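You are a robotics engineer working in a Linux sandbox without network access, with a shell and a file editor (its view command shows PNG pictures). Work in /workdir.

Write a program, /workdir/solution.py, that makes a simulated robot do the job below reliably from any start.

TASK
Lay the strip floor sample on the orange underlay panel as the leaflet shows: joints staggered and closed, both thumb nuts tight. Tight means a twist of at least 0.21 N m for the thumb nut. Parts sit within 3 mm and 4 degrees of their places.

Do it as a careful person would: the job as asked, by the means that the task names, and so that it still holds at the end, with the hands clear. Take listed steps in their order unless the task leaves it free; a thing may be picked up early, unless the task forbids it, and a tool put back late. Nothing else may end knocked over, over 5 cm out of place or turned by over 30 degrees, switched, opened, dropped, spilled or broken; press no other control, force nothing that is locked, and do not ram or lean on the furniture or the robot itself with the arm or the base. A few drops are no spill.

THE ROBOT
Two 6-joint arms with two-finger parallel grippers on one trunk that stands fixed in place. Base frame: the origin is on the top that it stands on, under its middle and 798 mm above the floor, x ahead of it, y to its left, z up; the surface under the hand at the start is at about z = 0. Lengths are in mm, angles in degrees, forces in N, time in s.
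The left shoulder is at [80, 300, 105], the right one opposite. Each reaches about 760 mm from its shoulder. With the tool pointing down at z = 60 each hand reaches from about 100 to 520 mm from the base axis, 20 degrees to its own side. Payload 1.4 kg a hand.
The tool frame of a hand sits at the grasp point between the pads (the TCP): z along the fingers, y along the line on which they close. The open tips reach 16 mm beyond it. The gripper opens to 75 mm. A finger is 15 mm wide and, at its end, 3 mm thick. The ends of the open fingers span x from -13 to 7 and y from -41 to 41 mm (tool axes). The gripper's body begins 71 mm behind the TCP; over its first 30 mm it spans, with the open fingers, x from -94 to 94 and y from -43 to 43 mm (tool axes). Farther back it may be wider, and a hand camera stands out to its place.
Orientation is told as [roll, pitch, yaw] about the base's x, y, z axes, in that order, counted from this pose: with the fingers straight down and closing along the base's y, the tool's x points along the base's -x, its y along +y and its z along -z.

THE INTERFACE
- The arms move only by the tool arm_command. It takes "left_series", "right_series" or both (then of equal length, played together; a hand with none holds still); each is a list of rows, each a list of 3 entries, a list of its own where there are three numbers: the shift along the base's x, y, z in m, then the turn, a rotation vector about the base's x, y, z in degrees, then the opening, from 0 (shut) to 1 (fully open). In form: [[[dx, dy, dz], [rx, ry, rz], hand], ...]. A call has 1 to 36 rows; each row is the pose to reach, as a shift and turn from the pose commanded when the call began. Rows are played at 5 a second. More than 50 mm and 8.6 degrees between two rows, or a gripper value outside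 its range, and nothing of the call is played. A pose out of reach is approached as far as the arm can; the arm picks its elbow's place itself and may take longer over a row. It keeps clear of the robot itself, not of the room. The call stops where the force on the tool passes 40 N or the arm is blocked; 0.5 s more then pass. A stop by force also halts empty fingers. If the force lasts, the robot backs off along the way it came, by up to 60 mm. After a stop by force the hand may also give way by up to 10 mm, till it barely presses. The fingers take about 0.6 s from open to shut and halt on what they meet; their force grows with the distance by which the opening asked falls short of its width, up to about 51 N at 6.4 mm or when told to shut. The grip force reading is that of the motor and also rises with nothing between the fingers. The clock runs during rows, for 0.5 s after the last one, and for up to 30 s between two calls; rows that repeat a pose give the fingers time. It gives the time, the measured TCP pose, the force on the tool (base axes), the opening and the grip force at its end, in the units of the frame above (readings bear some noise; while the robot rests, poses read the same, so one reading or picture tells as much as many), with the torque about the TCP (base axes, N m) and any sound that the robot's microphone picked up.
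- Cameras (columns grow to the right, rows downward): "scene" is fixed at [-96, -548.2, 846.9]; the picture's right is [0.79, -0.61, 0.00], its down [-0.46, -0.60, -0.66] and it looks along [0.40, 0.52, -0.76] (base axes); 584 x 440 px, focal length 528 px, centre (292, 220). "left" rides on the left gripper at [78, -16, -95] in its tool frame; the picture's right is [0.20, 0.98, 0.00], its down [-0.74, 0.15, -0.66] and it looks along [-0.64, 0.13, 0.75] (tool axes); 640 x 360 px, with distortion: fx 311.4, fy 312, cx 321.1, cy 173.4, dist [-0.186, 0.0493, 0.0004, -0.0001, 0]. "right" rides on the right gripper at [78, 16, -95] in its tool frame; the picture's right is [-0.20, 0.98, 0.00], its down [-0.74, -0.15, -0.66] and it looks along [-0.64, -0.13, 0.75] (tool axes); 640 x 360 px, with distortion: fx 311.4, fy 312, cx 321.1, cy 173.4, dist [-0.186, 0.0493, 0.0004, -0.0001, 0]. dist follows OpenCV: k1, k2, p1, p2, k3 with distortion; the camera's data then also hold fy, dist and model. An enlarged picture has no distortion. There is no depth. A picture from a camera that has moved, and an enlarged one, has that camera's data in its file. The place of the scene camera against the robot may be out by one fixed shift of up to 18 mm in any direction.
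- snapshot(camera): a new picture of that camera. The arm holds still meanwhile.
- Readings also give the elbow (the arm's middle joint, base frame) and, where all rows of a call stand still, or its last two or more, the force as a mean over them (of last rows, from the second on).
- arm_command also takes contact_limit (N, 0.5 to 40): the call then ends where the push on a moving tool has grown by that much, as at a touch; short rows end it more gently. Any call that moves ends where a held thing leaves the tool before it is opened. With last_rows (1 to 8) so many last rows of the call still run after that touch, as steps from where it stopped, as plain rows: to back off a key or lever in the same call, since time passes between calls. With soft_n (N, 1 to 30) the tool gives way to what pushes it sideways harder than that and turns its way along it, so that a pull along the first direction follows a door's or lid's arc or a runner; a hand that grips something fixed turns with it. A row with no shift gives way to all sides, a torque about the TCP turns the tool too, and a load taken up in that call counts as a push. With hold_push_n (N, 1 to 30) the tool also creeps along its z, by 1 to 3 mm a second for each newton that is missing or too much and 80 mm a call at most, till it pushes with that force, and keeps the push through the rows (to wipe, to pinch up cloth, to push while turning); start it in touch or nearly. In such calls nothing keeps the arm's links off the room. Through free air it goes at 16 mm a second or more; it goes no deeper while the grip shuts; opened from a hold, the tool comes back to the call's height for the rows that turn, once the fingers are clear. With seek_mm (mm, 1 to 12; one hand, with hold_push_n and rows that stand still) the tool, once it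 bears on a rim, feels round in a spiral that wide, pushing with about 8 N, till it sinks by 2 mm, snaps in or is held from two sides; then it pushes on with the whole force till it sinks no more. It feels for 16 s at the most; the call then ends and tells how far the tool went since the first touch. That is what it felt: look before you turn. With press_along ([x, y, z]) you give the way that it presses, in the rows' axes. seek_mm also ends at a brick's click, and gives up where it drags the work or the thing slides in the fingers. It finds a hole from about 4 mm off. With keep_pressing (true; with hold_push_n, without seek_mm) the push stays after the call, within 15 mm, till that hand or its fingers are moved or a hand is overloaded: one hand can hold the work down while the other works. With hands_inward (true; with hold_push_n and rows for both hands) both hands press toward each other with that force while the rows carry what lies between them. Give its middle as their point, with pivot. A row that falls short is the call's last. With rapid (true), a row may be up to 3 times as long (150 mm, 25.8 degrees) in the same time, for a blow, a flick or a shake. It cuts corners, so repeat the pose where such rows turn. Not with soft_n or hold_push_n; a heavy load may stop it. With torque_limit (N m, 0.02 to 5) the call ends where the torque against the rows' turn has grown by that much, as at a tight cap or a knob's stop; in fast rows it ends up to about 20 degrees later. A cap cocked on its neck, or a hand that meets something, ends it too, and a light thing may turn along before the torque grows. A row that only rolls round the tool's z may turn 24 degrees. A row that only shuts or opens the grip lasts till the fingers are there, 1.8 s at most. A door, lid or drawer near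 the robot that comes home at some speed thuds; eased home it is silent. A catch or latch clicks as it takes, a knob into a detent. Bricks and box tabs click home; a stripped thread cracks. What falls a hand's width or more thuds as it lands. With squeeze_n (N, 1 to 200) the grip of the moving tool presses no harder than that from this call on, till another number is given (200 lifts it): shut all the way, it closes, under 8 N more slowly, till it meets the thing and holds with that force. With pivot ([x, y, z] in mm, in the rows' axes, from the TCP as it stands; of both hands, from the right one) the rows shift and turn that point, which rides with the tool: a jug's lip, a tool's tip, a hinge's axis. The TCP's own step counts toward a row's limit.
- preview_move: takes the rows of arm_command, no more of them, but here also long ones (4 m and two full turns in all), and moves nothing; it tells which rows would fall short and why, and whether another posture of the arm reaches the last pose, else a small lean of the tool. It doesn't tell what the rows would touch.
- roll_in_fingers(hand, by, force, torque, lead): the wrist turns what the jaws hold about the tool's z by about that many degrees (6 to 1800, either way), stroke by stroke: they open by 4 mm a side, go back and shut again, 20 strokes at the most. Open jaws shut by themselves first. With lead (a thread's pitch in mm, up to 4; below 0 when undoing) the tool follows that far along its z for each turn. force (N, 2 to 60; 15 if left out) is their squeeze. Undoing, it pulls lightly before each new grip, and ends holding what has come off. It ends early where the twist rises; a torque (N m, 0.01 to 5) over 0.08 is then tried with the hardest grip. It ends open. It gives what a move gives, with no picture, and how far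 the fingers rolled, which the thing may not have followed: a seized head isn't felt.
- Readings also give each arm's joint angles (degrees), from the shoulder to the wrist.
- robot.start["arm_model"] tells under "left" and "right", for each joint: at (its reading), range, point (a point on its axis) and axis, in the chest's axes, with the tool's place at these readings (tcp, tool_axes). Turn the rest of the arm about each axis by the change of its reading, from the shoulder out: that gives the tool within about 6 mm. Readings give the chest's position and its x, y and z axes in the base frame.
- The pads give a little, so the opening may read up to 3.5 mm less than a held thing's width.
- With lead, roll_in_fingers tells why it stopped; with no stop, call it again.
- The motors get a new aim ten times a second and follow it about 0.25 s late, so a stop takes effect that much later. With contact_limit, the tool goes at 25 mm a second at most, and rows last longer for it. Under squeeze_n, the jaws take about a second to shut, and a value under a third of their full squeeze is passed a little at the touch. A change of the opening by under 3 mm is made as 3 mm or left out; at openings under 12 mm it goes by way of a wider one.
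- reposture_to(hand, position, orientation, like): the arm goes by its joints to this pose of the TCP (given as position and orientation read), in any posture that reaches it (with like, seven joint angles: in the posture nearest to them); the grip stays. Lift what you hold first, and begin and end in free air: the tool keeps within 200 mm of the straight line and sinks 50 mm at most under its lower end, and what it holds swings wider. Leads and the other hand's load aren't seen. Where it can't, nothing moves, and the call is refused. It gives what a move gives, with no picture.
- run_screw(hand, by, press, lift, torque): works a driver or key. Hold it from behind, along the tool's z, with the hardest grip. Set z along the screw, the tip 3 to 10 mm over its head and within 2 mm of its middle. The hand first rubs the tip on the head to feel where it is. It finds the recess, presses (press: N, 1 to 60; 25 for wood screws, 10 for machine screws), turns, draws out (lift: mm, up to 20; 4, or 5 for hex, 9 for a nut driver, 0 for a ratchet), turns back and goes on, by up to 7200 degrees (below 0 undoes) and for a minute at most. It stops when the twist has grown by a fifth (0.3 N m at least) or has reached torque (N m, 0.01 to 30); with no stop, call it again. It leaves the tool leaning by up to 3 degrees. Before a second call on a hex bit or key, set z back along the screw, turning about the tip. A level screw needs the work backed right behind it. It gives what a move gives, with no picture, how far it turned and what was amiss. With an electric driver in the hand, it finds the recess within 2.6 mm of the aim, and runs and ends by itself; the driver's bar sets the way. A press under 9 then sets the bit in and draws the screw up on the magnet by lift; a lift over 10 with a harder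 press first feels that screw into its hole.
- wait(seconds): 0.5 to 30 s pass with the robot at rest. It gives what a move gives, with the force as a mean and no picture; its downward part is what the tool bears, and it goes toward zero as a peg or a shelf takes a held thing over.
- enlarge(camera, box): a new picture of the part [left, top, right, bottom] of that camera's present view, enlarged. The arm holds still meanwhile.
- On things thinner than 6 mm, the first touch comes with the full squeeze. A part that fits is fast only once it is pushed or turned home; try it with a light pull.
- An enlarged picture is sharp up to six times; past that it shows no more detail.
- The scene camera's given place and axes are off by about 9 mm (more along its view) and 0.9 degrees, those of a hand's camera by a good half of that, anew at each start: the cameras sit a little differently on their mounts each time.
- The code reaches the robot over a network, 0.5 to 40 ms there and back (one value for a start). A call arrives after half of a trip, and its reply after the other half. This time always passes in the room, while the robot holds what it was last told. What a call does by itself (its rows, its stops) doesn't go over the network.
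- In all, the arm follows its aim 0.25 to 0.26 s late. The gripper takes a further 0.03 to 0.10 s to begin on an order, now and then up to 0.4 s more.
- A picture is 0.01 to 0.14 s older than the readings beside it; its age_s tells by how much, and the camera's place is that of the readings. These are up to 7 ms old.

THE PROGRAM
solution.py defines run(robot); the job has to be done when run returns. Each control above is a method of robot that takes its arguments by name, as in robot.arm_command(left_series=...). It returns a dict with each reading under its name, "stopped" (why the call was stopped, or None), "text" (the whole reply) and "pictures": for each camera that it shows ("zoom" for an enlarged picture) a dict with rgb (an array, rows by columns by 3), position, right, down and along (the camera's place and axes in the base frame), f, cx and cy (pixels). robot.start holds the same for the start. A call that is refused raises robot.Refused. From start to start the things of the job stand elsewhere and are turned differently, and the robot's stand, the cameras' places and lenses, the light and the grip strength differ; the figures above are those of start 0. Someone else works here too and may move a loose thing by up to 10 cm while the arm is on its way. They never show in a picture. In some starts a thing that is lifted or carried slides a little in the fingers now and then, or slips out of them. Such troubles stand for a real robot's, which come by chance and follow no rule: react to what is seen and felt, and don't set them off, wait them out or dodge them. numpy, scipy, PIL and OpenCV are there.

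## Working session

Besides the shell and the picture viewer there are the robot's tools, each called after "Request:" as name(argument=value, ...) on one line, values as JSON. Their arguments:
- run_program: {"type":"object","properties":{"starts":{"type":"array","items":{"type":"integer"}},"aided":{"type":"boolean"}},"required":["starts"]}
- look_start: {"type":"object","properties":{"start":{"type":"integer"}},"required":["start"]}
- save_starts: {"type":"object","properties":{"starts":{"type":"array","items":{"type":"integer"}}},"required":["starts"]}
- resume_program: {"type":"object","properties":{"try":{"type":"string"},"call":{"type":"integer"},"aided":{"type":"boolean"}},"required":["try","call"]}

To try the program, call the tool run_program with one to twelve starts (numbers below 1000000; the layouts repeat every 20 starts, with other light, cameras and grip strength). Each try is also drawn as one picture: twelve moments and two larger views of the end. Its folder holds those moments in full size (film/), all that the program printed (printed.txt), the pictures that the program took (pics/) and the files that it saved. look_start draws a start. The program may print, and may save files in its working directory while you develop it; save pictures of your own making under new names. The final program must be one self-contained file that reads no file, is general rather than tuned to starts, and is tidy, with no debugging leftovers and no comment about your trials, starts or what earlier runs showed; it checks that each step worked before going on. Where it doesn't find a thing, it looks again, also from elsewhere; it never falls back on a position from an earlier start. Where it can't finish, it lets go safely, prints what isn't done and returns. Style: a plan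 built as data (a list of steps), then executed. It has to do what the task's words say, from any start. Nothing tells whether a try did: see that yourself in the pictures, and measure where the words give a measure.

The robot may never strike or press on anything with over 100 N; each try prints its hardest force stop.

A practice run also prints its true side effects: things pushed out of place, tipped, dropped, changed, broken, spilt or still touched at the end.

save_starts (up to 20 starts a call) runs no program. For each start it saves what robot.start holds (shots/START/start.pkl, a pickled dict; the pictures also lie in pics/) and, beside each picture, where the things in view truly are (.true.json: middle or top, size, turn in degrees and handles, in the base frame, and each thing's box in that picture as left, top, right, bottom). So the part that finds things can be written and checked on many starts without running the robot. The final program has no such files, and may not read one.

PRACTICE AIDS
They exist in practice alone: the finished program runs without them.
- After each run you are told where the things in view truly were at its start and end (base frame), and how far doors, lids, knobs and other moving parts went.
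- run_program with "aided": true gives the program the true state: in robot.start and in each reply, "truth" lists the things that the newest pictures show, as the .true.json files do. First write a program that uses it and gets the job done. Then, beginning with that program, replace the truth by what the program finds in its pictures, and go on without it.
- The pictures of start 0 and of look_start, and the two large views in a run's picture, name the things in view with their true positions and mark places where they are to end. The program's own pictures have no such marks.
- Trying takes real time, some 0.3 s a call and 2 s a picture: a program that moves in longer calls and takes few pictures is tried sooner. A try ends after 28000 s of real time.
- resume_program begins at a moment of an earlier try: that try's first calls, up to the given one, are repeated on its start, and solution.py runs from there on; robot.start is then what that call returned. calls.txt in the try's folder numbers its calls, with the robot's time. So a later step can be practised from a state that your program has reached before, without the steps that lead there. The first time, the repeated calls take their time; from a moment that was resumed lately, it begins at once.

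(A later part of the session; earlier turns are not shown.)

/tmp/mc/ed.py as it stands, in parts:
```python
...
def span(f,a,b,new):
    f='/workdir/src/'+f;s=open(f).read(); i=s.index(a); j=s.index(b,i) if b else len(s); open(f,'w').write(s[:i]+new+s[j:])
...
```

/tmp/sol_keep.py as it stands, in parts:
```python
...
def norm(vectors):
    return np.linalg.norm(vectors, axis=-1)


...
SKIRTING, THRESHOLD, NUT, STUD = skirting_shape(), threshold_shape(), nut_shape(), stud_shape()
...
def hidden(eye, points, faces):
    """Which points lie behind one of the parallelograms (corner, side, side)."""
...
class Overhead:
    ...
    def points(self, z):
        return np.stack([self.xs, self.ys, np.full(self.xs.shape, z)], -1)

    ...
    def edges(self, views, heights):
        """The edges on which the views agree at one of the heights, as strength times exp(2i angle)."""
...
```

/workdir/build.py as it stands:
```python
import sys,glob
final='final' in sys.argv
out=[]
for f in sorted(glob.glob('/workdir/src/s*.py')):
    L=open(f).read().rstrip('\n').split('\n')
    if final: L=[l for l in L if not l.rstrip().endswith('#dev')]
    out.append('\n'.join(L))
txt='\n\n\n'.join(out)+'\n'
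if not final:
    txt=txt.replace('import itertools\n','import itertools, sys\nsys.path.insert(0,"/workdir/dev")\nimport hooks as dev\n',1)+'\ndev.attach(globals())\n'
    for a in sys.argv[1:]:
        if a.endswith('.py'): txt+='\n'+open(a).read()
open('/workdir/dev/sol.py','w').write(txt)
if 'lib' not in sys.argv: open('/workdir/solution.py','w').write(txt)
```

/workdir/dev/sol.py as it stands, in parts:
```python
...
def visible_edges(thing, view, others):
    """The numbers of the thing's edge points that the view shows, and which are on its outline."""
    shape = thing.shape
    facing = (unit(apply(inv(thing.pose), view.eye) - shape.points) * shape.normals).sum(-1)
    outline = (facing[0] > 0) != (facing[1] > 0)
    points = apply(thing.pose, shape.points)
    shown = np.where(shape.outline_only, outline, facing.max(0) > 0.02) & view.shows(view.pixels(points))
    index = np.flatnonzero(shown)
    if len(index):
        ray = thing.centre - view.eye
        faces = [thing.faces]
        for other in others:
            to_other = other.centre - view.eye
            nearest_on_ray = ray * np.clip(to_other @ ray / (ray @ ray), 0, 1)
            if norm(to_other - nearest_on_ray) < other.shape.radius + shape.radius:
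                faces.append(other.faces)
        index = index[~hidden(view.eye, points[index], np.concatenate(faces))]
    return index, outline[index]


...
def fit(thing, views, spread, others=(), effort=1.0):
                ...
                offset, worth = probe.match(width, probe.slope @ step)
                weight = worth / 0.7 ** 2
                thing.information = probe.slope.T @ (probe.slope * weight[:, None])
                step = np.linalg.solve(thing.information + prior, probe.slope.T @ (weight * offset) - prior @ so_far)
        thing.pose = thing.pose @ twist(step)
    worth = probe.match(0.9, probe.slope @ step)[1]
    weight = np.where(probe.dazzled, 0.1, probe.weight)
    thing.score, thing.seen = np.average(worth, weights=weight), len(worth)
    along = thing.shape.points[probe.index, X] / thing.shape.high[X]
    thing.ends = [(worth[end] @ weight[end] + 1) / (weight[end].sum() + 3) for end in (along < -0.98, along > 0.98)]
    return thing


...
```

```bash
cd /workdir; cat src/s8*.py
```

```text
# ---------------------------------------------------------------- handling parts

def look_at(cell, arm, points, near, distance, unlike=()):
    """A picture of the points from about that distance, and from another side than some earlier views."""
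    arm.opening, arm.drift = FULL_OPENING, np.eye(4)
    cell.park(cell.other(arm))
    for factor in (1, 1.5, 2):
        for q in itertools.islice(cell.viewpoints(arm, points, near, distance * factor, unlike), 6):
            for view in cell.tour(arm, [q]):
                return view
    raise Trouble("the %s camera can't get a view" % arm.name)


AIM_SPREAD = np.array([1.5, 1.5, 0.8, 0.25, 0.25, 0.4])


def register(cell, view, least, others=()):
    """The correction to the view's pose that has the panel in its known place, or None if it matches too poorly.

    More than the arm can be out means that the panel itself has moved.
    """
    panel = sight_panel(cell, [view], cell.panel.pose, AIM_SPREAD, others)
    if panel.score < 0.74:
        wider = sight_panel(cell, [view], cell.panel.pose, (6, 6, 1, 0.3, 0.3, 2), others)
        panel = wider if wider.score > panel.score + 0.04 else panel
    change = untwist(inv(cell.panel.pose) @ panel.pose)
    moved = norm(change[:2]) + 2 * abs(change[5]) > 3.5
    dev.note('panel', cell, panel, [view], change)  #dev
    if panel.score < least + 0.1 * moved:
        return None
    if moved:
        cell.move_panel(panel.pose)
    return cell.panel.pose @ inv(panel.pose)


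def fit_closely(thing, view, others):
    """The thing fitted to one view alone, within what the arm's aim may be out."""
    return fit(Thing(thing.shape, thing.pose), [view], level_spread(thing.pose, 2, 0.6, 0.5, 0.8), others)


def inspect(cell, part, arm, near):
    """Fits a loose part anew to close views from two sides, in all the ways in which it might lie."""
    others, views = cell.all_but(part), []
    for _ in range(2):
        views.append(look_at(cell, arm, outline_points(part), near, 140 + part.shape.radius * 0.8, views))
    tries = ranked_fits(part.shape, [part.pose] + other_poses(cell.bare_ground(), part), views, others)[:5]
    merits = [np.mean([quality(fit_closely(thing, view, others)) for view in views]) for thing in tries]
    found = max(zip(tries, merits), key=lambda pair: quality(pair[0]) + 2 * pair[1])[0]
    dev.note('inspect', cell, found, views, untwist(inv(part.pose) @ found.pose), np.array(merits))  #dev
    if max(merits) < 0.5:
        cell.give_up(part, "the %s isn't where it was")
    part.pose = found.pose


def sight_from_above(cell, arm, part):
    """Fits a part from just over it; tells whether it lies the way round that it was thought to."""
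    view, others = cell.look(arm), cell.all_but(part)
    seen = fit_closely(part, view, others)
    turned = [] if part.shape is NUT else [pose for pose in other_poses(cell.bare_ground(), seen)
                                           if norm(untwist(inv(seen.pose) @ pose)[3:]) > 60]
    rival = fit_closely(ranked_fits(part.shape, turned, [view], others)[0], view, others) if turned else seen
    dev.note('last', cell, seen, [view], untwist(inv(part.pose) @ seen.pose), round(rival.score, 2))  #dev
    if max(seen.score, rival.score) < 0.52:
        cell.give_up(part, "the %s isn't where it was")
    as_thought = rival.score < seen.score + 0.06
    part.pose = seen.pose if as_thought else rival.pose
    return as_thought


def held_up(miss):
    """Whether the tool misses its goal by more than the joints' friction explains."""
    return miss[Z] < -4.5 or norm(miss[:3]) > 6


def take(cell, move):
    """Takes the part with the planned grip and lifts it, unless it turns out to lie the other way round."""
    part, arm = move.part, move.arm
    arm.opening = move.width + OPEN_TO_TAKE
    cell.travel(arm, arm.raised(arm.joints(shift(z=STRAIGHT_RISE) @ part.pose @ move.grip), 14))
    if not sight_from_above(cell, arm, part):
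        return False
    goal = part.pose @ move.grip
    arm.glide(shift(z=STRAIGHT_RISE - 1) @ goal)
    if held_up(arm.settle(goal, 1.2)):
        raise Trouble("the fingers don't get down round the %s" % part.shape.name)
    arm.jaws(0)
    dev.say('width', arm.width, arm.reply[arm.name + '_finger_force'])  #dev
    if not -4.5 < arm.width - move.width < 4:
        raise Trouble("the %s isn't in the fingers" % part.shape.name)
    arm.load, arm.grip_width = Thing(part.shape, inv(arm.pose) @ part.pose), move.width
    cell.parts.remove(part)
    arm.glide(shift(z=STRAIGHT_RISE) @ goal)
    return True


def measure_load(cell, arm, view):
    """Finds how the part sits in the fingers, and returns where it is."""
    shape, expected = arm.load.shape, arm.pose @ arm.load.pose
    others = cell.laid + [cell.panel]

    def merit(thing):
        return thing.score if shape is NUT else min(thing.score, max(thing.ends) + 0.1)

    held = fit(Thing(shape, expected), [view], (1.5, 0.8, 1, 1, 1.2, 0.7), others, 1.5)
    if merit(held) < 0.65:
        wider = max((fit(Thing(shape, arm.pose @ spin(Y, turn) @ arm.load.pose), [view], (7, 1.2, 4, 2, 4, 1), others, 2)
                     for turn in (0, -9, 9, -20, 20)), key=merit)
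        if wider.score > held.score + 0.08 or merit(wider) > max(merit(held) + 0.06, 0.76):
            held = wider
    dev.note('held', cell, held, [view], untwist(inv(expected) @ held.pose))  #dev
    if held.score < 0.45:
        raise Trouble("the %s can't be made out in the fingers" % shape.name)
    arm.load = Thing(shape, inv(arm.pose) @ held.pose)
    return held.pose


def sighting_postures(cell, arm, goal, mark):
    """Three postures that hold the part near its goal, in which the camera tells well where the mark is."""
    shifts, tool = grid(range(-50, 51, 25), range(-50, 51, 25), (14, 25, 40, 60)), goal @ inv(arm.load.pose)
    there = arm.joints(tool)
    q = np.r_[arm.joints(shift(*shifts.T) @ tool), [arm.raised(there, 40)]]
    usable = arm.leeway(q) > 2
    usable[usable] = cell.headroom(arm, q[usable], 9) > 12
    q = q[usable] if usable.any() else q[-1:]
    ends = apply(inv(mark.pose) @ goal, grid(arm.load.shape.high[X] * np.array([-0.7, 0.7]), [0], [0]))
    levers = np.array([np.r_[axis, np.cross(end, axis) * RAD] for end in ends for axis in np.eye(3)[:2]])
    view, costs = cell.blank_view(arm), norm(q - there) / 80 + np.maximum(45 - q[:, 2], 0) / 40
    for number, posture in enumerate(q):
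        view.pose = arm.camera(posture)
        slope = Probe(mark, [view], cell.laid + cell.parts).slope
        doubt = np.linalg.inv(slope.T @ slope * 0.15 + np.diag(AIM_SPREAD ** -2))
        costs[number] += np.sqrt(np.trace(levers @ doubt @ levers.T) / 2) + 2 * (len(slope) < 24)
    dev.say('sighting', round(costs.min(), 2), between(tool, arm.tool(q[costs.argmin()]))[:3].round(), there.round())  #dev
    return np.resize(q[np.argsort(costs)[::2]], (3, 6))


def sight_stud(cell, view, stud, least, held):
    """The correction to the view's pose that has the stud in its known place, or None if it matches too poorly."""
    seen = fit(Thing(STUD, stud.pose), [view], (2.2, 2.2, 0.5, 0.1, 0.1, 0.1), [held])
    if seen.score < 0.65:
        wider = fit(Thing(STUD, stud.pose), [view], (4, 4, 2, 0.1, 0.1, 0.1), [held], 2)
        seen = wider if wider.score > seen.score + 0.08 else seen
    dev.note('stud', cell, seen, [view], untwist(inv(stud.pose) @ seen.pose))  #dev
    return shift(*(stud.pose - seen.pose)[:3, 3]) if seen.score > least - 0.06 else None


def sight_load(cell, arm, goal):
    """Holds the part near its goal, and finds it in one picture with the panel or, for a nut, with the stud."""
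    mark = Thing(STUD, goal) if arm.load.shape is NUT else cell.panel
    for posture, least in zip(sighting_postures(cell, arm, goal, mark), (0.66, 0.6, 0.52)):
        cell.travel(arm, posture)
        view, held = cell.look(arm, True), Thing(arm.load.shape, arm.pose @ arm.load.pose)
        correction = (register(cell, view, least, [held]) if mark is cell.panel
                      else sight_stud(cell, view, mark, least, held))
        if correction is not None:
            arm.drift, view.pose = correction @ arm.drift, correction @ view.pose
            return measure_load(cell, arm, view)
    raise Trouble("the %s isn't where it was" % mark.shape.name)


def held_off(cell, arm, place):
    """How far the held part is from a place on the panel, after a look at how it sits in the fingers."""
    return untwist(inv(cell.panel.pose @ place) @ measure_load(cell, arm, cell.look(arm, True)))


def let_go(cell, arm, extra=OPEN_TO_LEAVE):
    """Opens the fingers and takes them off the part, which then counts as loose."""
    part, arm.load = Thing(arm.load.shape, arm.pose @ arm.load.pose), None
    cell.parts.append(part)
    arm.jaws(arm.grip_width + extra)
    if arm.grip_width != GRIPS[part.shape].width:
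        arm.glide(arm.pose @ shift(z=-DRAW_BACK), 50)
        return part
    rise = part.corners[:, Z].max() + 5 - apply(arm.pose, both_fingers(FINGER_ENDS, arm.width))[:, Z].min()
    arm.glide(shift(z=min(rise, STRAIGHT_RISE)) @ arm.pose)
    if rise > STRAIGHT_RISE:
        arm.lift(rise - STRAIGHT_RISE)
    return part


def put_down(cell, arm, planner):
    """Leaves the held part in a free, level place from which it can go on best."""
    stages = planner.stages(cell.ground(), arm.grip_width)
    for slack in (HELD_SLACK, HELD_SLACK, 6, 10):
        cost, tool = planner.best_stage(arm, inv(arm.load.pose), arm.grip_width, cell.ground(), *stages, slack)
        if np.isfinite(cost):
            cell.travel(arm, arm.joints(shift(z=33) @ tool))
            before, view = arm.load.pose, cell.look(arm, True)
            with contextlib.suppress(Trouble):
                measure_load(cell, arm, view)
            if norm(untwist(inv(before) @ arm.load.pose)) < 2 + slack:
                tool = tool @ before @ inv(arm.load.pose)
                arm.settle(shift(z=10) @ tool, 1.5)
                arm.glide(shift(z=0.5) @ tool, 30, 0.8)
                return let_go(cell, arm, OPEN_TO_TAKE)
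    raise Trouble("no place to put the %s down" % arm.load.shape.name)


def push(cell, plan):
    """Pushes a part with the fingertips, and lifts them again."""
    arm = plan.arm
    arm.opening = plan.opening
    dev.say('push', arm.name, arm.opening, untwist(inv(plan.part.pose) @ plan.start @ inv(FINGERS_DOWN)))  #dev
    cell.travel(arm, arm.joints(shift(z=STRAIGHT_RISE) @ plan.start))
    if held_up(arm.settle(plan.start, 1.2)):
        raise Trouble("the fingers don't get down beside the %s" % plan.part.shape.name)
    arm.glide(plan.end, 25, 0.8)
    arm.glide(shift(*6 * (unit(between(plan.end, plan.start)[:3]) + (0, 0, 1))) @ plan.end)
    arm.lift(STRAIGHT_RISE)


def press(cell, part, spot, depth):
    """Presses on a spot on top of a part with the shut fingers, and returns the arm."""
    turn, pitch = grid(range(0, 360, 15), range(-30, 31, 10)).T
    tools = part.pose @ shift(*spot) @ spin(Z, turn) @ spin(Y, pitch) @ FINGERS_DOWN @ shift(-1, 0, -16)
    costs = {arm: hold_costs(arm, cell.ground(), shift(z=7) @ tools, [0]) + np.abs(pitch) / 15 for arm in cell.arms}
    arm = min(costs, key=lambda arm: costs[arm].min())
    if not np.isfinite(costs[arm].min()):
        raise Trouble("no way to press the %s down" % part.shape.name)
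    tool, arm.opening = tools[costs[arm].argmin()], 0
    cell.travel(arm, arm.joints(shift(z=STRAIGHT_RISE) @ tool))
    arm.settle(shift(z=5) @ tool, 1)
    arm.glide(shift(z=-depth) @ tool, 20, 0.8)
    arm.glide(shift(z=STRAIGHT_RISE) @ tool)
    return arm


def shove(cell, part):
    """Pushes a part that no grip reaches into a better position, where it has to be found anew."""
    plan = plan_shove(cell, part) if part.shape is not NUT and tilt_of(part.pose) < 45 else None
    if plan is None:
        cell.give_up(part, "no grip reaches the %s")
    push(cell, plan)
    cell.parts.remove(part)
    raise Trouble("the %s had to be pushed within reach" % part.shape.name)


def pick_up(cell, planner, parts):
    """Chooses one of the parts, looks closely at it and takes it; returns the move."""
    inspected = []
    for _ in range(len(parts) + 3):
        move = planner.best_move(inspected[-1:] or parts)
        if move.arm is None and inspected and len(parts) > 1:
            move = planner.best_move(parts)
        dev.say('move', planner.shape.name, move.arm and move.arm.name, round(move.cost, 1), move.staged, move.arm and untwist(move.grip @ inv(FINGERS_DOWN)))  #dev
        if move.part not in inspected:
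            arm = move.arm or cell.nearest_arm(move.part)
            inspect(cell, move.part, arm, arm.joints(move.part.pose @ move.grip) if move.arm else arm.q)
            inspected.append(move.part)
        elif move.arm is None:
            shove(cell, move.part)
        elif take(cell, move):
            return move
    raise Trouble("it isn't clear how the %s lies" % planner.shape.name)


def set_aside(cell, part):
    planner = Planner(cell, part.shape)
    put_down(cell, pick_up(cell, planner, [part]).arm, planner)


def fetch(cell, shape, goal):
    """Gets a part of that shape into a hand, held so that it can be laid at the goal; returns the arm and its goal."""
    for _ in range(6):
        for arm in (arm for arm in cell.arms if arm.load):
            planner = Planner(cell, arm.load.shape, goal if arm.load.shape is shape else None)
            reached = planner.held_goal(arm) if arm.load.shape is shape else None
            if reached is not None:
                return arm, reached
            put_down(cell, arm, planner)
        parts = [part for part in cell.parts if part.shape is shape]
        if not parts:
            raise Trouble("no %s is to be found" % shape.name)
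        on_panel = [part for part in parts if cell.on_panel(part)][:1]
        planner = Planner(cell, shape, goal, cell.ground_without(*on_panel) if on_panel else None)
        if not np.isfinite(list(planner.laying.values())).any():
            raise Trouble("no hand reaches the place of the %s" % shape.name)
        move = pick_up(cell, planner, on_panel or parts)
        if move.staged:
            put_down(cell, move.arm, planner)
    raise Trouble("the %s can't be brought to its place" % shape.name)


def make_room(cell, shape, place):
    """Sets aside what lies on the panel, and what could no longer be taken once the part is in its place."""
    for part in [part for part in cell.parts if part.shape is not shape]:
        planner, coming = Planner(cell, part.shape), Thing(shape, cell.panel.pose @ place)
        barred = False
        if shape is SKIRTING and norm(part.centre - coming.centre) < 250:
            now, then = (min(planner.taking(arm, part, cell.ground_without(part, more))[0].min() for arm in cell.arms)
                         for more in ([], [coming]))
            barred = then > now + 6
        if barred or cell.on_panel(part):
            set_aside(cell, part)


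def carry(cell, shape, place):
    """Brings a part near its place and measures it there; returns the arm, and the place as the arm reaches it."""
    for _ in range(3):
        arm, goal = fetch(cell, shape, cell.panel.pose @ place)
        sight_load(cell, arm, goal)
        goal = Planner(cell, shape, cell.panel.pose @ place).held_goal(arm)
        if goal is not None:
            return arm, inv(cell.panel.pose) @ goal
    raise Trouble("the %s keeps shifting in the fingers" % shape.name)


def holding_at(cell, arm, pose):
    """The tool's pose that holds the part at a pose on the panel."""
    return cell.panel.pose @ pose @ inv(arm.load.pose)


def sight_laid(cell, arm, part, spread, count):
    """Looks at a part on the panel from so many sides, and returns its pose there."""
    rim = grid((-128, 128), spaced(-127, 127, 50), [RAIL_TOP])
    points = apply(cell.panel.pose, np.r_[rim, rim[:, [Y, X, Z]]])
    points = np.r_[points, np.resize(outline_points(part), points.shape)]
    others, taken, views = cell.all_but(part), [], []
    while len(views) < count:
        if len(taken) > count + 2:
            raise Trouble("the panel isn't where it was")
        taken.append(look_at(cell, arm, points, arm.q, 250, taken))
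        correction = register(cell, taken[-1], 0.62 if len(taken) <= count else 0.54)
        if correction is not None:
            taken[-1].pose = correction @ taken[-1].pose
            views.append(taken[-1])
    seen = fit(Thing(part.shape, part.pose), views, spread, others, 1.5)
    if seen.score < 0.62:
        wider = fit(Thing(part.shape, part.pose), views, np.multiply(spread, (2, 2, 2, 2, 2, 5)), others, 3)
        seen = wider if wider.score > seen.score + 0.06 else seen
    dev.note('laid', cell, seen, views, untwist(inv(part.pose) @ seen.pose))  #dev
    if seen.score < 0.5:
        raise Trouble("the %s doesn't lie as it should" % part.shape.name)
    return inv(cell.panel.pose) @ seen.pose


def accept(cell, part):
    cell.parts.remove(part)
    cell.laid.append(part)
```

```bash
cd /workdir; cat src/s9*.py
```

```text
# ---------------------------------------------------------------- the steps of the job

SHORT_OF_HOME = 14.0


def highest_end(offset, half_length):
    """How high the higher end of a part is over its place."""
    return offset[Z] + abs(offset[4]) * RAD * half_length


def set_strip_down(cell, shape, place):
    """Sets a strip down a little short of its place, and returns it."""
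    level, inward = shift(y=-SHORT_OF_HOME) @ place, -np.sign(place[X, 3])
    arm, start = carry(cell, shape, level)
    dev.say('lean', untwist(inv(level) @ start)[3].round())  #dev
    for extra in (0, 1.5, 3, 4.5):
        if len(cell.laid) % 2:
            # Between the heights of the rail and of the row's first strip, it moves that one up to its rail.
            first = cell.laid[-1]
            end = (inv(cell.panel.pose) @ first.pose)[X, 3] - inward * (first.shape.high[X] + shape.high[X])
            outside, inside = min(inward * (end - place[X, 3]), 1) - 4 - extra, 2 + extra
        else:
            outside = inside = 2.5 + extra
        cell.travel(arm, arm.joints(holding_at(cell, arm, shift(inward * outside, 0, STRAIGHT_RISE + 2) @ start)))
        arm.settle(holding_at(cell, arm, shift(inward * outside, 0, 13) @ start), 0.8)
        if inside != outside:
            arm.glide(holding_at(cell, arm, shift(inward * inside, 0, 13) @ start), 20, 0.8)
        arm.glide(holding_at(cell, arm, shift(inward * inside, 0, -1) @ start), 30, 0.8)
        miss = held_off(cell, arm, start)
        dev.say('down at', miss)  #dev
        if highest_end(miss, shape.high[X]) < 4:
            strip = let_go(cell, arm)
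            strip.pose = cell.panel.pose @ level @ flat(miss[X], miss[Y], 0, miss[5])
            return strip
        arm.glide(shift(z=STRAIGHT_RISE - miss[Z]) @ arm.pose)
        sight_load(cell, arm, cell.panel.pose @ start)
    raise Trouble("the %s doesn't go down between its neighbours" % shape.name)


def lying_near(cell, shape, place, bounds):
    """A loose part of that shape that lies at the place within bounds on its six freedoms, or None."""
    for part in cell.parts:
        if part.shape is shape and (np.abs(untwist(inv(cell.panel.pose @ place) @ part.pose)) < bounds).all():
            return part
    return None


def lay_strip(cell, shape, place):
    strip = lying_near(cell, shape, place, (6, 35, 2.5, 3, 3, 10)) or set_strip_down(cell, shape, place)
    for beyond, allowed, looks in ((3, 0.9, 1), (4, 1.1, 2), (5, 1.5, 2), (6, 2, 3)):
        offset = untwist(inv(cell.panel.pose @ place) @ strip.pose)
        frame = cell.panel.pose @ place @ shift(offset[X], offset[Y])
        plan = plan_push(cell, strip, frame, -1, beyond - offset[Y], 6, 6 + 0.7 * abs(offset[5]))
        push(cell, plan)
        strip.pose = cell.panel.pose @ place @ shift(offset[X])
        miss = untwist(inv(place) @ sight_laid(cell, plan.arm, strip, (1.5, 3, 0.15, 0.1, 0.1, 1), looks))
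        strip.pose = cell.panel.pose @ place @ twist(miss)
        dev.say('laid at', miss)  #dev
        if abs(miss[Y] + 0.7) + abs(miss[5]) * RAD * shape.high[X] < allowed:
            strip.pose = cell.panel.pose @ place @ shift(miss[X])
            return accept(cell, strip)
    raise Trouble("the joint of the %s doesn't close" % shape.name)


def thread_on_pins(cell, shape, place, pins, release):
    """Lowers a part over two pins of that height, lets go at the release height and returns it and the arm."""
    height = max(release, pins - 9)
    arm, reached = carry(cell, shape, shift(z=height) @ place)
    home, place = place, shift(z=place[Z, 3] - reached[Z, 3]) @ reached
    dev.say('lean', untwist(inv(home) @ place)[3].round())  #dev
    for along, across in [(0, 0), (0, 0), (2, 0), (-2, 0), (0, -2), (0, 2), (4, 0), (-4, 0), (0, -4), (0, 4), (7, 0),
                          (-7, 0)]:
        cell.travel(arm, arm.joints(holding_at(cell, arm, shift(along, across, pins + 10) @ place)))
        arm.settle(holding_at(cell, arm, shift(along, across, pins + 3.5) @ place), 0.6)
        dev.truth(cell, shape)  #dev
        arm.glide(holding_at(cell, arm, shift(along, across, pins - 10) @ place), 12, 1)
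        offset = held_off(cell, arm, place)
        dev.say('on pins at', offset)  #dev
        dev.truth(cell, shape)  #dev
        if highest_end(offset, 85) < pins - 4.5:
            arm.glide(holding_at(cell, arm, shift(offset[X], offset[Y], release) @ place), 20, 1)
            dev.truth(cell, shape)  #dev
            part = let_go(cell, arm, 7)
            part.pose = cell.panel.pose @ home
            return part, arm
        arm.glide(shift(z=14) @ arm.pose)
        sight_load(cell, arm, cell.panel.pose @ shift(z=pins - 9) @ place)
    raise Trouble("the %s doesn't go onto its pins" % shape.name)


def lay_on_pins(cell, shape, place):
    pins, release = {SKIRTING: (DOWEL_TOP - WALL_TOP, -1), THRESHOLD: (STUD_TOP - UNDERLAY, 14)}[shape]
    part = lying_near(cell, shape, shift(z=pins / 2 - 4) @ place, (3, 3, pins / 2, 8, 8, 2))
    arm = cell.nearest_arm(cell.panel)
    if part is None:
        part, arm = thread_on_pins(cell, shape, place, pins, release)
    for allowed in (2.6, 3, 3.5, 4):
        part.pose = cell.panel.pose @ place
        offset = untwist(inv(place) @ sight_laid(cell, arm, part, (0.7, 0.7, 3.5, 1, 2, 0.3), 2))
        dev.say('laid at', offset)  #dev
        dev.truth(cell, shape)  #dev
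        if highest_end(offset, 85) < allowed:
            return accept(cell, part)
        part.pose = cell.panel.pose @ place @ shift(z=offset[Z]) @ spin(Y, offset[4])
        arm = press(cell, part, (-np.sign(offset[4]) * 55, 7, shape.high[Z]), highest_end(offset, 55) + 4)
        part.pose = cell.panel.pose @ place
    raise Trouble("the %s doesn't go right down" % shape.name)


THREAD_PITCH, FLAT_TO_FLAT = 1.25, 45
SEATING_TORQUE, TIGHTENING_TORQUE = 0.25, 0.45


def turning(arm, axis, grip, first, last, pitch=0.0):
    """Rows that turn a grip clockwise about the z axis of a pose, from one angle to another, along a thread."""
    angles = -spaced(first, last, 8.2)
    return arm.joints(axis @ flat(0, 0, pitch * angles / 360, angles) @ grip)


def start_nut(cell, place):
    """Sets a nut on its stud and turns it, till a light pull shows that the thread has caught."""
    for along, across in ((0, 0), (0, 0), (3, 0), (-3, 0), (0, 3), (0, -3)):
        arm, top = carry(cell, NUT, shift(*place[:2, 3], STUD_TOP))
        top, grip = cell.panel.pose @ top, inv(arm.load.pose)
        stroke = Planner(cell, NUT, top).strokes(arm, held_grip(arm))[1][0, 0]
        grip = shift(*apply(spin(Z, yaw_of(grip)), (along, across, 0))) @ grip
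        cell.travel(arm, arm.joints(top @ shift(z=11) @ grip))
        arm.settle(top @ shift(z=3) @ grip, 1)
        lag = max(arm.glide(top @ shift(z=10) @ grip, 20, 0.7)[Z], 0)
        arm.settle(top @ shift(z=2.5) @ grip, 0.6)
        dev.truth(cell, NUT)  #dev
        arm.glide(top @ shift(z=-3.5) @ grip, 10, 0.7)
        dev.truth(cell, NUT)  #dev
        arm.play(turning(arm, top, shift(z=-3.5) @ grip, 0, stroke, THREAD_PITCH))
        dev.say('first turn', stroke, arm.q.round(), arm.reply[arm.name + '_wrist_force'], untwist(inv(top) @ arm.pose @ arm.load.pose))  #dev
        dev.truth(cell, NUT)  #dev
        # While the nut may hang on the thread it doesn't count as carried, so that a mishap lets it go.
        here, load, arm.load = arm.pose, arm.load, None
        caught = arm.glide(shift(z=lag + 6) @ here, 20, 0.7)[Z] > lag + 3.2
        if caught:
            arm.glide(here, 20, 0.7)
        arm.load = load
        if caught:
            nut = let_go(cell, arm, 9)
            nut.pose = top @ shift(z=-2)
            return nut
        arm.lift(10)
    raise Trouble("the thumb nut doesn't catch on its stud")


def sight_nut(cell, arm, nut):
    """Finds the nut on its stud from close by; the arm's aim is corrected so that it is where it belongs."""
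    view = cell.look(arm)
    seen = fit(Thing(NUT, nut.pose), [view], (1.2, 1.2, 1.5, 0.3, 0.3, 0.1), cell.laid)
    dev.note('nut', cell, seen, [view], untwist(inv(nut.pose) @ seen.pose), (inv(cell.panel.pose) @ seen.pose)[2, 3].round(1))  #dev
    if seen.score < 0.5:
        raise Trouble("the thumb nut isn't on its stud")
    nut.pose = shift(z=(seen.pose - nut.pose)[Z, 3]) @ nut.pose
    arm.drift = shift(*(nut.pose - seen.pose)[:3, 3]) @ arm.drift


def plan_strokes(cell, nut):
    """The arm, the grip in the nut's frame and the angle with which to screw a nut down."""
    seat = levelled(nut.pose, BOARD_TOP + UNDERLAY + STRIP_HEIGHT + 2)
    planner, grips = Planner(cell, NUT, seat, cell.ground_without(nut)), GRIPS[NUT]
    totals = {arm: planner.laying[arm] + 2 * grips.cost + cell.parked(arm) for arm in cell.arms}
    arm = min(totals, key=lambda arm: totals[arm].min())
    if not np.isfinite(totals[arm].min()):
        raise Trouble("no hand can turn the thumb nut")
    grip = grips.poses[totals[arm].argmin()]
    costs, angles = planner.strokes(arm, grip[None])
    stroke = int(angles[costs.argmin(), 0]) // FLAT_TO_FLAT * FLAT_TO_FLAT
    return arm, inv(seat) @ planner.goals[costs.argmin()] @ shift(z=1.5) @ grip, stroke


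def tighten(arm, nut, grip, turned, last):
    """Turns a seated nut on in small steps; tells whether the twist has become firm, and the angle reached."""
    firm = 0
    while firm < 2 and turned < last:
        turned += 1 if firm else 3
        arm.play(np.tile(turning(arm, nut.pose, grip, turned, turned), (3, 1)))
        dev.say('tighten', round(turned, 1), arm.reply[arm.name + '_torque'], arm.width)  #dev
        if arm.width < 20:
            raise Trouble("the fingers slipped off the thumb nut")
        firm = (firm + 1) * (arm.reply[arm.name + "_torque"][Z] > TIGHTENING_TORQUE)
    return firm == 2, turned


def screw_down(cell, nut):
    """Turns the nut stroke by stroke, with the fingers on the same flats, till it is tight."""
    arm, grip, stroke = plan_strokes(cell, nut)
    dev.say('strokes', arm.name, stroke, untwist(grip @ inv(FINGERS_DOWN)))  #dev
    arm.opening = GRIPS[NUT].width + 10
    cell.travel(arm, arm.joints(shift(z=10) @ nut.pose @ grip))
    for number in range(3 + 3600 // stroke):
        if number % 2 == 0:
            sight_nut(cell, arm, nut)
        if number == 0:
            arm.settle(shift(z=10) @ nut.pose @ grip, 1.5)
        if held_up(arm.glide(nut.pose @ grip, 50, 0.7) * 0.75):
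            raise Trouble("the fingers don't get down round the thumb nut")
        arm.jaws(0)
        seated = arm.play(turning(arm, nut.pose, grip, 0, stroke, THREAD_PITCH), torque_limit=SEATING_TORQUE)
        if arm.width < 20:
            raise Trouble("the fingers slipped off the thumb nut")
        tight, turned = False, (60 - yaw_of(inv(nut.pose) @ arm.pose @ inv(grip))) % 360 - 60
        dev.say('stroke', number, round(turned, 1), arm.reply[arm.name + '_torque'], arm.width, seated)  #dev
        nut.pose = shift(z=-THREAD_PITCH * turned / 360) @ nut.pose
        if seated:
            tight, turned = tighten(arm, nut, grip, turned, min(turned + 50, stroke))
            arm.play(turning(arm, nut.pose, grip, turned, turned - 3))
        arm.jaws(GRIPS[NUT].width + 10)
        if tight:
            sight_nut(cell, arm, nut)
            dev.truth(cell, NUT)  #dev
            return arm.lift(25)
        arm.play(turning(arm, nut.pose, grip, turned, 0))
    raise Trouble("the thumb nut doesn't get tight")


def fit_nut(cell, shape, place):
    nut = lying_near(cell, shape, place, (4, 4, 11, 12, 12, 181)) or start_nut(cell, place)
    nut.pose = levelled(cell.panel.pose @ place, nut.pose[Z, 3])
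    screw_down(cell, nut)
    if (nut.pose - cell.panel.pose @ place)[Z, 3] > 3:
        raise Trouble("the thumb nut is tight, but not down on the bar")
    accept(cell, nut)


def lift_clear(cell, arm):
    """Lifts a hand a little; fingers that may be round a part which they don't carry are opened first."""
    if not cell.parked(arm):
        if not arm.load and 8 < arm.width < FULL_OPENING - 4:
            arm.jaws(arm.width + OPEN_TO_LEAVE + 3)
        arm.lift(25)


def recover(cell):
    """After a mishap, lifts the hands clear, puts down what they hold and looks at everything anew."""
    for arm in cell.arms:
        lift_clear(cell, arm)
    for arm in (arm for arm in cell.arms if arm.load):
        with contextlib.suppress(*cell.mishaps):
            put_down(cell, arm, Planner(cell, arm.load.shape))
        lift_clear(cell, arm)
    cell.sure = False
    for arm in sorted(cell.arms, key=lambda arm: -arm.pose[Z, 3]):
        cell.park(arm)
    for arm in cell.arms:
        arm.anchor(arm.aim)
    take_stock(cell)


Step = collections.namedtuple("Step", "name action shape place")


def make_plan():
    plan = []
    for row, (left, right) in enumerate([(LONG, SHORT), (SHORT, LONG)] * 2):
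        y = WALL_Y - 25 - ROW_PITCH * row
        plan += [Step("row %d, left strip" % (row + 1), lay_strip, left, shift(left.high[X] - 120, y, UNDERLAY)),
                 Step("row %d, right strip" % (row + 1), lay_strip, right, shift(120 - right.high[X], y, UNDERLAY))]
    return plan + [
        Step("skirting", lay_on_pins, SKIRTING, shift(0, DOWEL_Y - 3, WALL_TOP)),
        Step("threshold bar", lay_on_pins, THRESHOLD, shift(0, STUD_Y, UNDERLAY)),
        Step("left thumb nut", fit_nut, NUT, shift(-STUD_X, STUD_Y, UNDERLAY + STRIP_HEIGHT)),
        Step("right thumb nut", fit_nut, NUT, shift(STUD_X, STUD_Y, UNDERLAY + STRIP_HEIGHT))]


def carry_out(cell, step):
    """Does a step; after a mishap it looks at everything anew and tries again."""
    for cell.setbacks in range(8):
        try:
            if cell.setbacks:
                recover(cell)
            make_room(cell, step.shape, step.place)
            return step.action(cell, step.shape, step.place)
        except cell.mishaps as trouble:
            print("%s: %s" % (step.name, trouble))
            dev.say('TROUBLE', step.name, trouble)  #dev
            if dev.late(): break  #dev
    raise Trouble("too many setbacks")


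def withdraw(cell, arm):
    """Puts down what the hand still holds, if need be right below it, and takes the hand away."""
    try:
        if arm.load:
            put_down(cell, arm, Planner(cell, arm.load.shape))
    except cell.mishaps:
        if arm.load:
            corners = apply(arm.pose, arm.load.corners)
            arm.glide(shift(z=-Ground(cell.things(), bare=True).room(corners, 0)) @ arm.pose, 40)
            let_go(cell, arm)
    lift_clear(cell, arm)
    cell.park(arm)


def run(robot):
    robot = dev.Proxy(robot)  #dev
    cell, plan = Cell(robot), make_plan()
    try:
        survey(cell)
        dev.trim(plan)  #dev
        while plan:
            dev.checkpoint(cell, plan[0].name, left=len(plan))  #dev
            dev.say('STEP', plan[0].name)  #dev
            carry_out(cell, plan[0])
            del plan[0]
        print("The floor sample is laid, and both thumb nuts are tight.")
    except cell.mishaps as trouble:
        print("Stopped: %s. Not done: %s." % (trouble, "; ".join(step.name for step in plan)))
    for arm in sorted(cell.arms, key=cell.parked):
        try:
            withdraw(cell, arm)
        except cell.mishaps as trouble:
            print("The %s hand is not clear: %s." % (arm.name, trouble))
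    dev.finish(cell)  #dev
```

```bash
cd /workdir/dev; cat r5.py; cat r4.py; cat ed.py; cat hooks.py
```

```text
from rc import *
import os,cv2,sys
os.chdir('/tmp');dev.say=lambda *a:0
run='/workdir/runs/027_start506';c,k=cell_at(run+'/ck_0489.pkl');V=run_views(run,c,489,700)
print([(v.n,round(v.t)) for v in V])
V=[v for v in V if 960<v.t<1013];c.parts=[p for p in c.parts if p.shape is not SKIRTING];m=c.board.centre;dev.G['cand']=[]
S=Search(c,V,np.array([0,m[1]-600,0]),m+(370,600,0),True);F=S.find({SKIRTING:1},[])
for x in dev.G['cand']: print(x.centre.round(),round(yaw_of(x.pose)),round(tilt_of(x.pose)),round(x.score,2),np.round(x.ends,2),round(x.merit),x.seen)
t=Thing(SKIRTING,flat(319,114,9,-140));fit(t,best_views(t,V,6),(5,5,1,.5,.5,2),c.things());print(t.pose[:3,3],t.score,t.ends)
for v in best_views(t,V,6): f=fit_closely(t,v,c.things());print(v.arm.name,round(f.score,2),np.round(f.ends,2),f.seen,untwist(inv(t.pose)@f.pose))
ims=crops([t],V,6,220,others=c.things());cv2.imwrite('/tmp/m.png',np.vstack([np.hstack(ims[:3]),np.hstack(ims[3:])]))
# finding regression on all recorded surveys
from r2 import *
import time
dev.say=lambda *a:0
os.chdir('/tmp')
part=int(sys.argv[1])
for i,(n,c,V) in enumerate(surveys()):
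    if i%2!=part: continue
    t=time.time();old=c.parts;c.parts=[];m=c.board.centre;dev.G['cand']=[]
    F=Search(c,V,np.array([0,m[1]-600,0]),m+(370,600,0),False).find(STOCK if '-a' in sys.argv else {SKIRTING:1},[]);C=dev.G['cand']
    out=[]
    for sh in STOCK if '-a' in sys.argv else [SKIRTING]:
        o=[]
        for x in [x for x in F if x.shape is sh]+sorted([x for x in C if x.shape is sh and not any(overlap(x,f) for f in F)],key=lambda x:-quality(x))[:1]:
            e=min([norm(y.centre-x.centre) for y in old if y.shape is sh]+[999])
            o.append((f"{quality(x)*100:.0f}" if x in F else f"({quality(x)*100:.0f})")+(f"[{e:.0f}mm]" if x in F and e>3 else '')+(f' m{x.merit:.0f}' if sh is SKIRTING else ''))
        out.append(sh.name[:3]+' '+' '.join(o)+(' MISSING' if sum(x.shape is sh for x in F)<STOCK[sh] else ''))
    print(n,f'{time.time()-t:.0f}s',len(C),' | '.join(out),flush=True)
def sub(f,a,b,n=1):
    f='/workdir/src/'+f;s=open(f).read(); assert s.count(a)>=1,(f,a); open(f,'w').write(s.replace(a,b) if n==0 else s.replace(a,b,n))
def span(f,a,b,new):
    f='/workdir/src/'+f;s=open(f).read(); i=s.index(a); j=s.index(b,i) if b else len(s); open(f,'w').write(s[:i]+new+s[j:])
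G,SH,V,A,C,F,GR,SK,J='s1_geom.py s2_shapes.py s3_vision.py s4_arm.py s5_cell.py s6_find.py s7_grips.py s8_skills.py s9_job.py'.split()
import pickle,time,os,numpy as np,cv2
np.set_printoptions(precision=2,suppress=True,linewidth=200)
G={};MOT=[];LOG=[];N=[0];T0=time.process_time()
def attach(g):
    G['g']=g;survey=g['survey']
    g['survey']=lambda cell: resume(cell) or survey(cell)
class Proxy:
    def __init__(s,robot): s.r=robot;s.start=robot.start;s.n=0;s.last=robot.start;s.clock=robot.start.get('clock',0);s.truth=robot.start.get('truth');ROBOT[0]=s
    def __getattr__(s,name):
        f=getattr(s.r,name)
        if not callable(f) or name=='Refused': return f
        def call(**k):
            s.n+=1;s.last=f(**k);s.clock=s.last.get('clock',s.clock)
            if s.last.get('pictures'): s.truth=s.last.get('truth')
            return s.last
        return call
def pack(t): return t and (t.shape.name,t.pose)
def checkpoint(cell,tag,**more):
    r=ROBOT[0]
    if 'clock' not in r.last: r.wait(seconds=0.5)
    more.setdefault('left',G.get('left'));G['left']=more['left']
    save(f'ck_{r.n:04d}.pkl',dict(more,n=r.n,clock=r.clock,pictures=r.start['pictures'],fix=[pack(t) for t in (cell.panel,cell.board,cell.leaflet)],parts=[pack(t) for t in cell.parts],laid=[pack(t) for t in cell.laid],
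        arms=[dict(errors=a.errors,drift=a.drift,aim=a.aim,command=a.command,opening=a.opening,grip_width=a.grip_width,load=pack(a.load),calibrated=a.calibrated) for a in cell.arms]))
    say('CHECKPOINT call',r.n,tag,'t',r.clock)
def resume(cell):
    import glob,re
    r=ROBOT[0];g=G['g']
    if r.start['clock']<5: return False
    n=re.search(r'start(\d+)',os.getcwd()).group(1)
    C=[pickle.load(open(f,'rb')) for f in sorted(glob.glob(f'/workdir/runs/*_start{n}*/ck_*.pkl'))]
    c=min(C[::-1],key=lambda c:round(abs(c['clock']-r.start['clock']),1));G['ck']=c
    say('RESUME',c['n'],c['clock'],r.start['clock'])
    S={s.name:s for s in (g['PANEL'],g['BOARD'],g['LEAFLET'],*g['STOCK'])};un=lambda t: t and g['Thing'](S[t[0]],t[1])
    r.start=dict(r.start,pictures=c['pictures']);r.n=c['n']
    cell.panel,cell.board,cell.leaflet=map(un,c['fix']);cell.parts=list(map(un,c['parts']));cell.laid=list(map(un,c['laid']));cell.sure=True
    for a,d in zip(cell.arms,c['arms']): a.command=a.read_pose(d['aim']);a.__dict__.update(d);a.load=un(d['load'])
    return True
def trim(plan):
    if 'ck' in G: del plan[:len(plan)-G['ck']['left']]
    if G.get('plan'): plan[:]=G['plan'](plan)
def motion(arm,batch,options):
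    r=arm.reply
    MOT.append(dict(arm=arm.name,rows=batch,q=arm.q,force=r.get(arm.name+'_wrist_force'),torque=r.get(arm.name+'_torque'),opt=options,stopped=r['stopped'],clock=r['clock'],load=arm.load is not None,width=arm.width))
    if r['stopped']: say('   STOP',arm.name,r['clock'],r['stopped'])
def say(*a):
    with open('log.txt','a') as f: print(*a,file=f)
def cpu(): return round(time.process_time()-T0,1)
def save(name,obj): pickle.dump(obj,open(name,'wb'))
def draw(view,things,scale=1,cover=True,colour=(0,255,0),others=()):
    g=G['g'];im=cv2.resize(view.rgb[:,:,::-1],None,fx=scale,fy=scale,interpolation=cv2.INTER_CUBIC)
    if cover:
        c,_=cv2.findContours(cv2.resize(view.covered,None,fx=scale,fy=scale,interpolation=cv2.INTER_NEAREST),cv2.RETR_LIST,cv2.CHAIN_APPROX_SIMPLE);cv2.drawContours(im,c,-1,(255,255,0),1)
    for t in things:
        i,_=g['visible_edges'](t,view,[o for o in list(things)+list(others) if o is not t])
        if not len(i): continue
        sh=t.shape;A,B=[view.pixels(g['apply'](t.pose,sh.points[i]+sh.steps[i]*f)) for f in(-.25,.25)]
        for a,b in zip(A,B): cv2.line(im,tuple((((a+.5)*scale-.5)*16).astype(int)),tuple((((b+.5)*scale-.5)*16).astype(int)),colour,1,cv2.LINE_AA,4)
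    return im
ROBOT=[None]
def note(tag,cell,thing,views,*more):
    N[0]+=1
    say(f'[{N[0]}] {tag} {thing.shape.name} s{thing.score:.2f} e{np.round(getattr(thing,"ends",0),2)} n{getattr(thing,"seen",0)}',*more,'t',max(a.reply['clock'] for a in cell.arms))
    cv2.imwrite(f'n{N[0]:03d}_{tag}.jpg',draw(views[-1],[thing],1.5,others=[t for t in cell.things() if t.shape is not thing.shape]),[1,85])

NAMES={'long strip':'long floor strip','short strip':'short floor strip','skirting':'skirting board'}
def truth(cell,shape=None):
    g=G['g'];r=ROBOT[0]
    if r is None or 'truth' not in r.r.start: return
    if shape is None or not r.last.get('pictures'): r.snapshot(camera='scene' if shape is None else min(cell.arms,key=lambda a:g['norm'](a.pose[:3,3]-cell.panel.centre)).name)
    T=r.last.get('truth') or r.truth
    if not T: return
    T=T['things'] if isinstance(T,dict) else T
    p=[t for t in T if t['name']=='underlay panel']
    if not p: return
    P=g['inv'](g['flat'](*p[0]['centre'][:2],9,p[0]['yaw']))
    for t in T:
        c=g['apply'](P,t['centre'])
        if abs(c[:2]).max()<130 and t['name'] not in('underlay panel','blue work board') and (shape is None or t['name']==NAMES.get(shape.name,shape.name)):
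            say('TRUE',t['name'],c.round(1),t['yaw']-p[0]['yaw'],t['tilt'],{k:v for k,v in t.items() if k not in('name','centre','size','yaw','tilt','box','foot_top_z')} or '','panel',p[0]['centre'][:2],p[0]['yaw'])
def finish(cell):
    save('mot.pkl',MOT);print('cpu',cpu())
    for a in cell.arms:
        if not a.load: cell.park(a)
    truth(cell)
def late(): return ROBOT[0] is not None and ROBOT[0].clock>2800
```

```bash
cd /workdir; cp -r src src_bak6 2>/dev/null; export OMP_NUM_THREADS=1 OPENBLAS_NUM_THREADS=1; cat > /tmp/e.py <<'E'
import sys;sys.path.insert(0,'/workdir/dev');from ed import *
span(V,'''    if len(index):
        ray = thing.centre - view.eye''','''    return index, outline[index]''','''    index = index[~hidden(view.eye, points[index], thing.faces)]
    # A thing that is fitted a little too low still shows its lowest edges.
    points[:, Z] = np.maximum(points[:, Z], points[:, Z].min() + 3)
    ray, faces = thing.centre - view.eye, []
    for other in others:
        to_other = other.centre - view.eye
        nearest_on_ray = ray * np.clip(to_other @ ray / (ray @ ray), 0, 1)
        if norm(to_other - nearest_on_ray) < other.shape.radius + shape.radius:
            faces.append(other.faces)
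    if faces:
        index = index[~hidden(view.eye, points[index], np.concatenate(faces))]
''')
sub(V,'''    along = thing.shape.points[probe.index, X] / thing.shape.high[X]
''','''    if thing.shape is SKIRTING:
        # Its inner edges, white on white, may not show at all.
        thing.score = max(thing.score, np.average(worth, weights=weight * (probe.weight == 1) + 1e-6) - 0.2)
    along = thing.shape.points[probe.index, X] / thing.shape.high[X]
''')
E
python3 /tmp/e.py; python3 build.py lib; cd dev; time python3 r5.py | tail -22
```

```text
[(493, 911), (496, 914), (499, 920), (506, 934), (516, 956), (519, 960), (526, 972), (529, 975), (532, 983), (535, 986), (538, 989), (542, 996), (545, 999), (548, 1002), (551, 1005), (554, 1013), (558, 1034), (561, 1038), (566, 1046), (570, 1056), (574, 1082), (577, 1085), (581, 1092), (584, 1100), (588, 1126), (591, 1134), (595, 1142), (599, 1152), (606, 1181), (609, 1184), (613, 1194), (616, 1196), (619, 1200), (623, 1205), (626, 1208), (629, 1211), (633, 1220), (636, 1223), (640, 1246), (644, 1250), (648, 1257), (652, 1266), (656, 1290), (659, 1293), (663, 1299), (666, 1302), (670, 1328), (673, 1336), (677, 1344), (680, 1352), (687, 1384), (690, 1387), (694, 1398), (697, 1401), (700, 1404)]
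[316. 116.  33.] -140 1 0.73 [0.69 0.82] 196 632
[315.56 116.45   8.24] 0.7297576298983115 [np.float64(0.6960996588559121), np.float64(0.8205085724075798)]
left 0.77 [0.8  0.81] 222 [-0.56  0.15  0.36  0.55 -0.23 -0.03]
left 0.76 [0.33 0.83] 204 [ 0.56 -0.63  0.1  -1.37  0.06 -0.12]
left 0.78 [0.58 0.7 ] 203 [ 1.06  0.15  0.03  0.33  0.04 -0.05]
real	0m7.011s
user	0m6.852s
sys	0m0.200s
```

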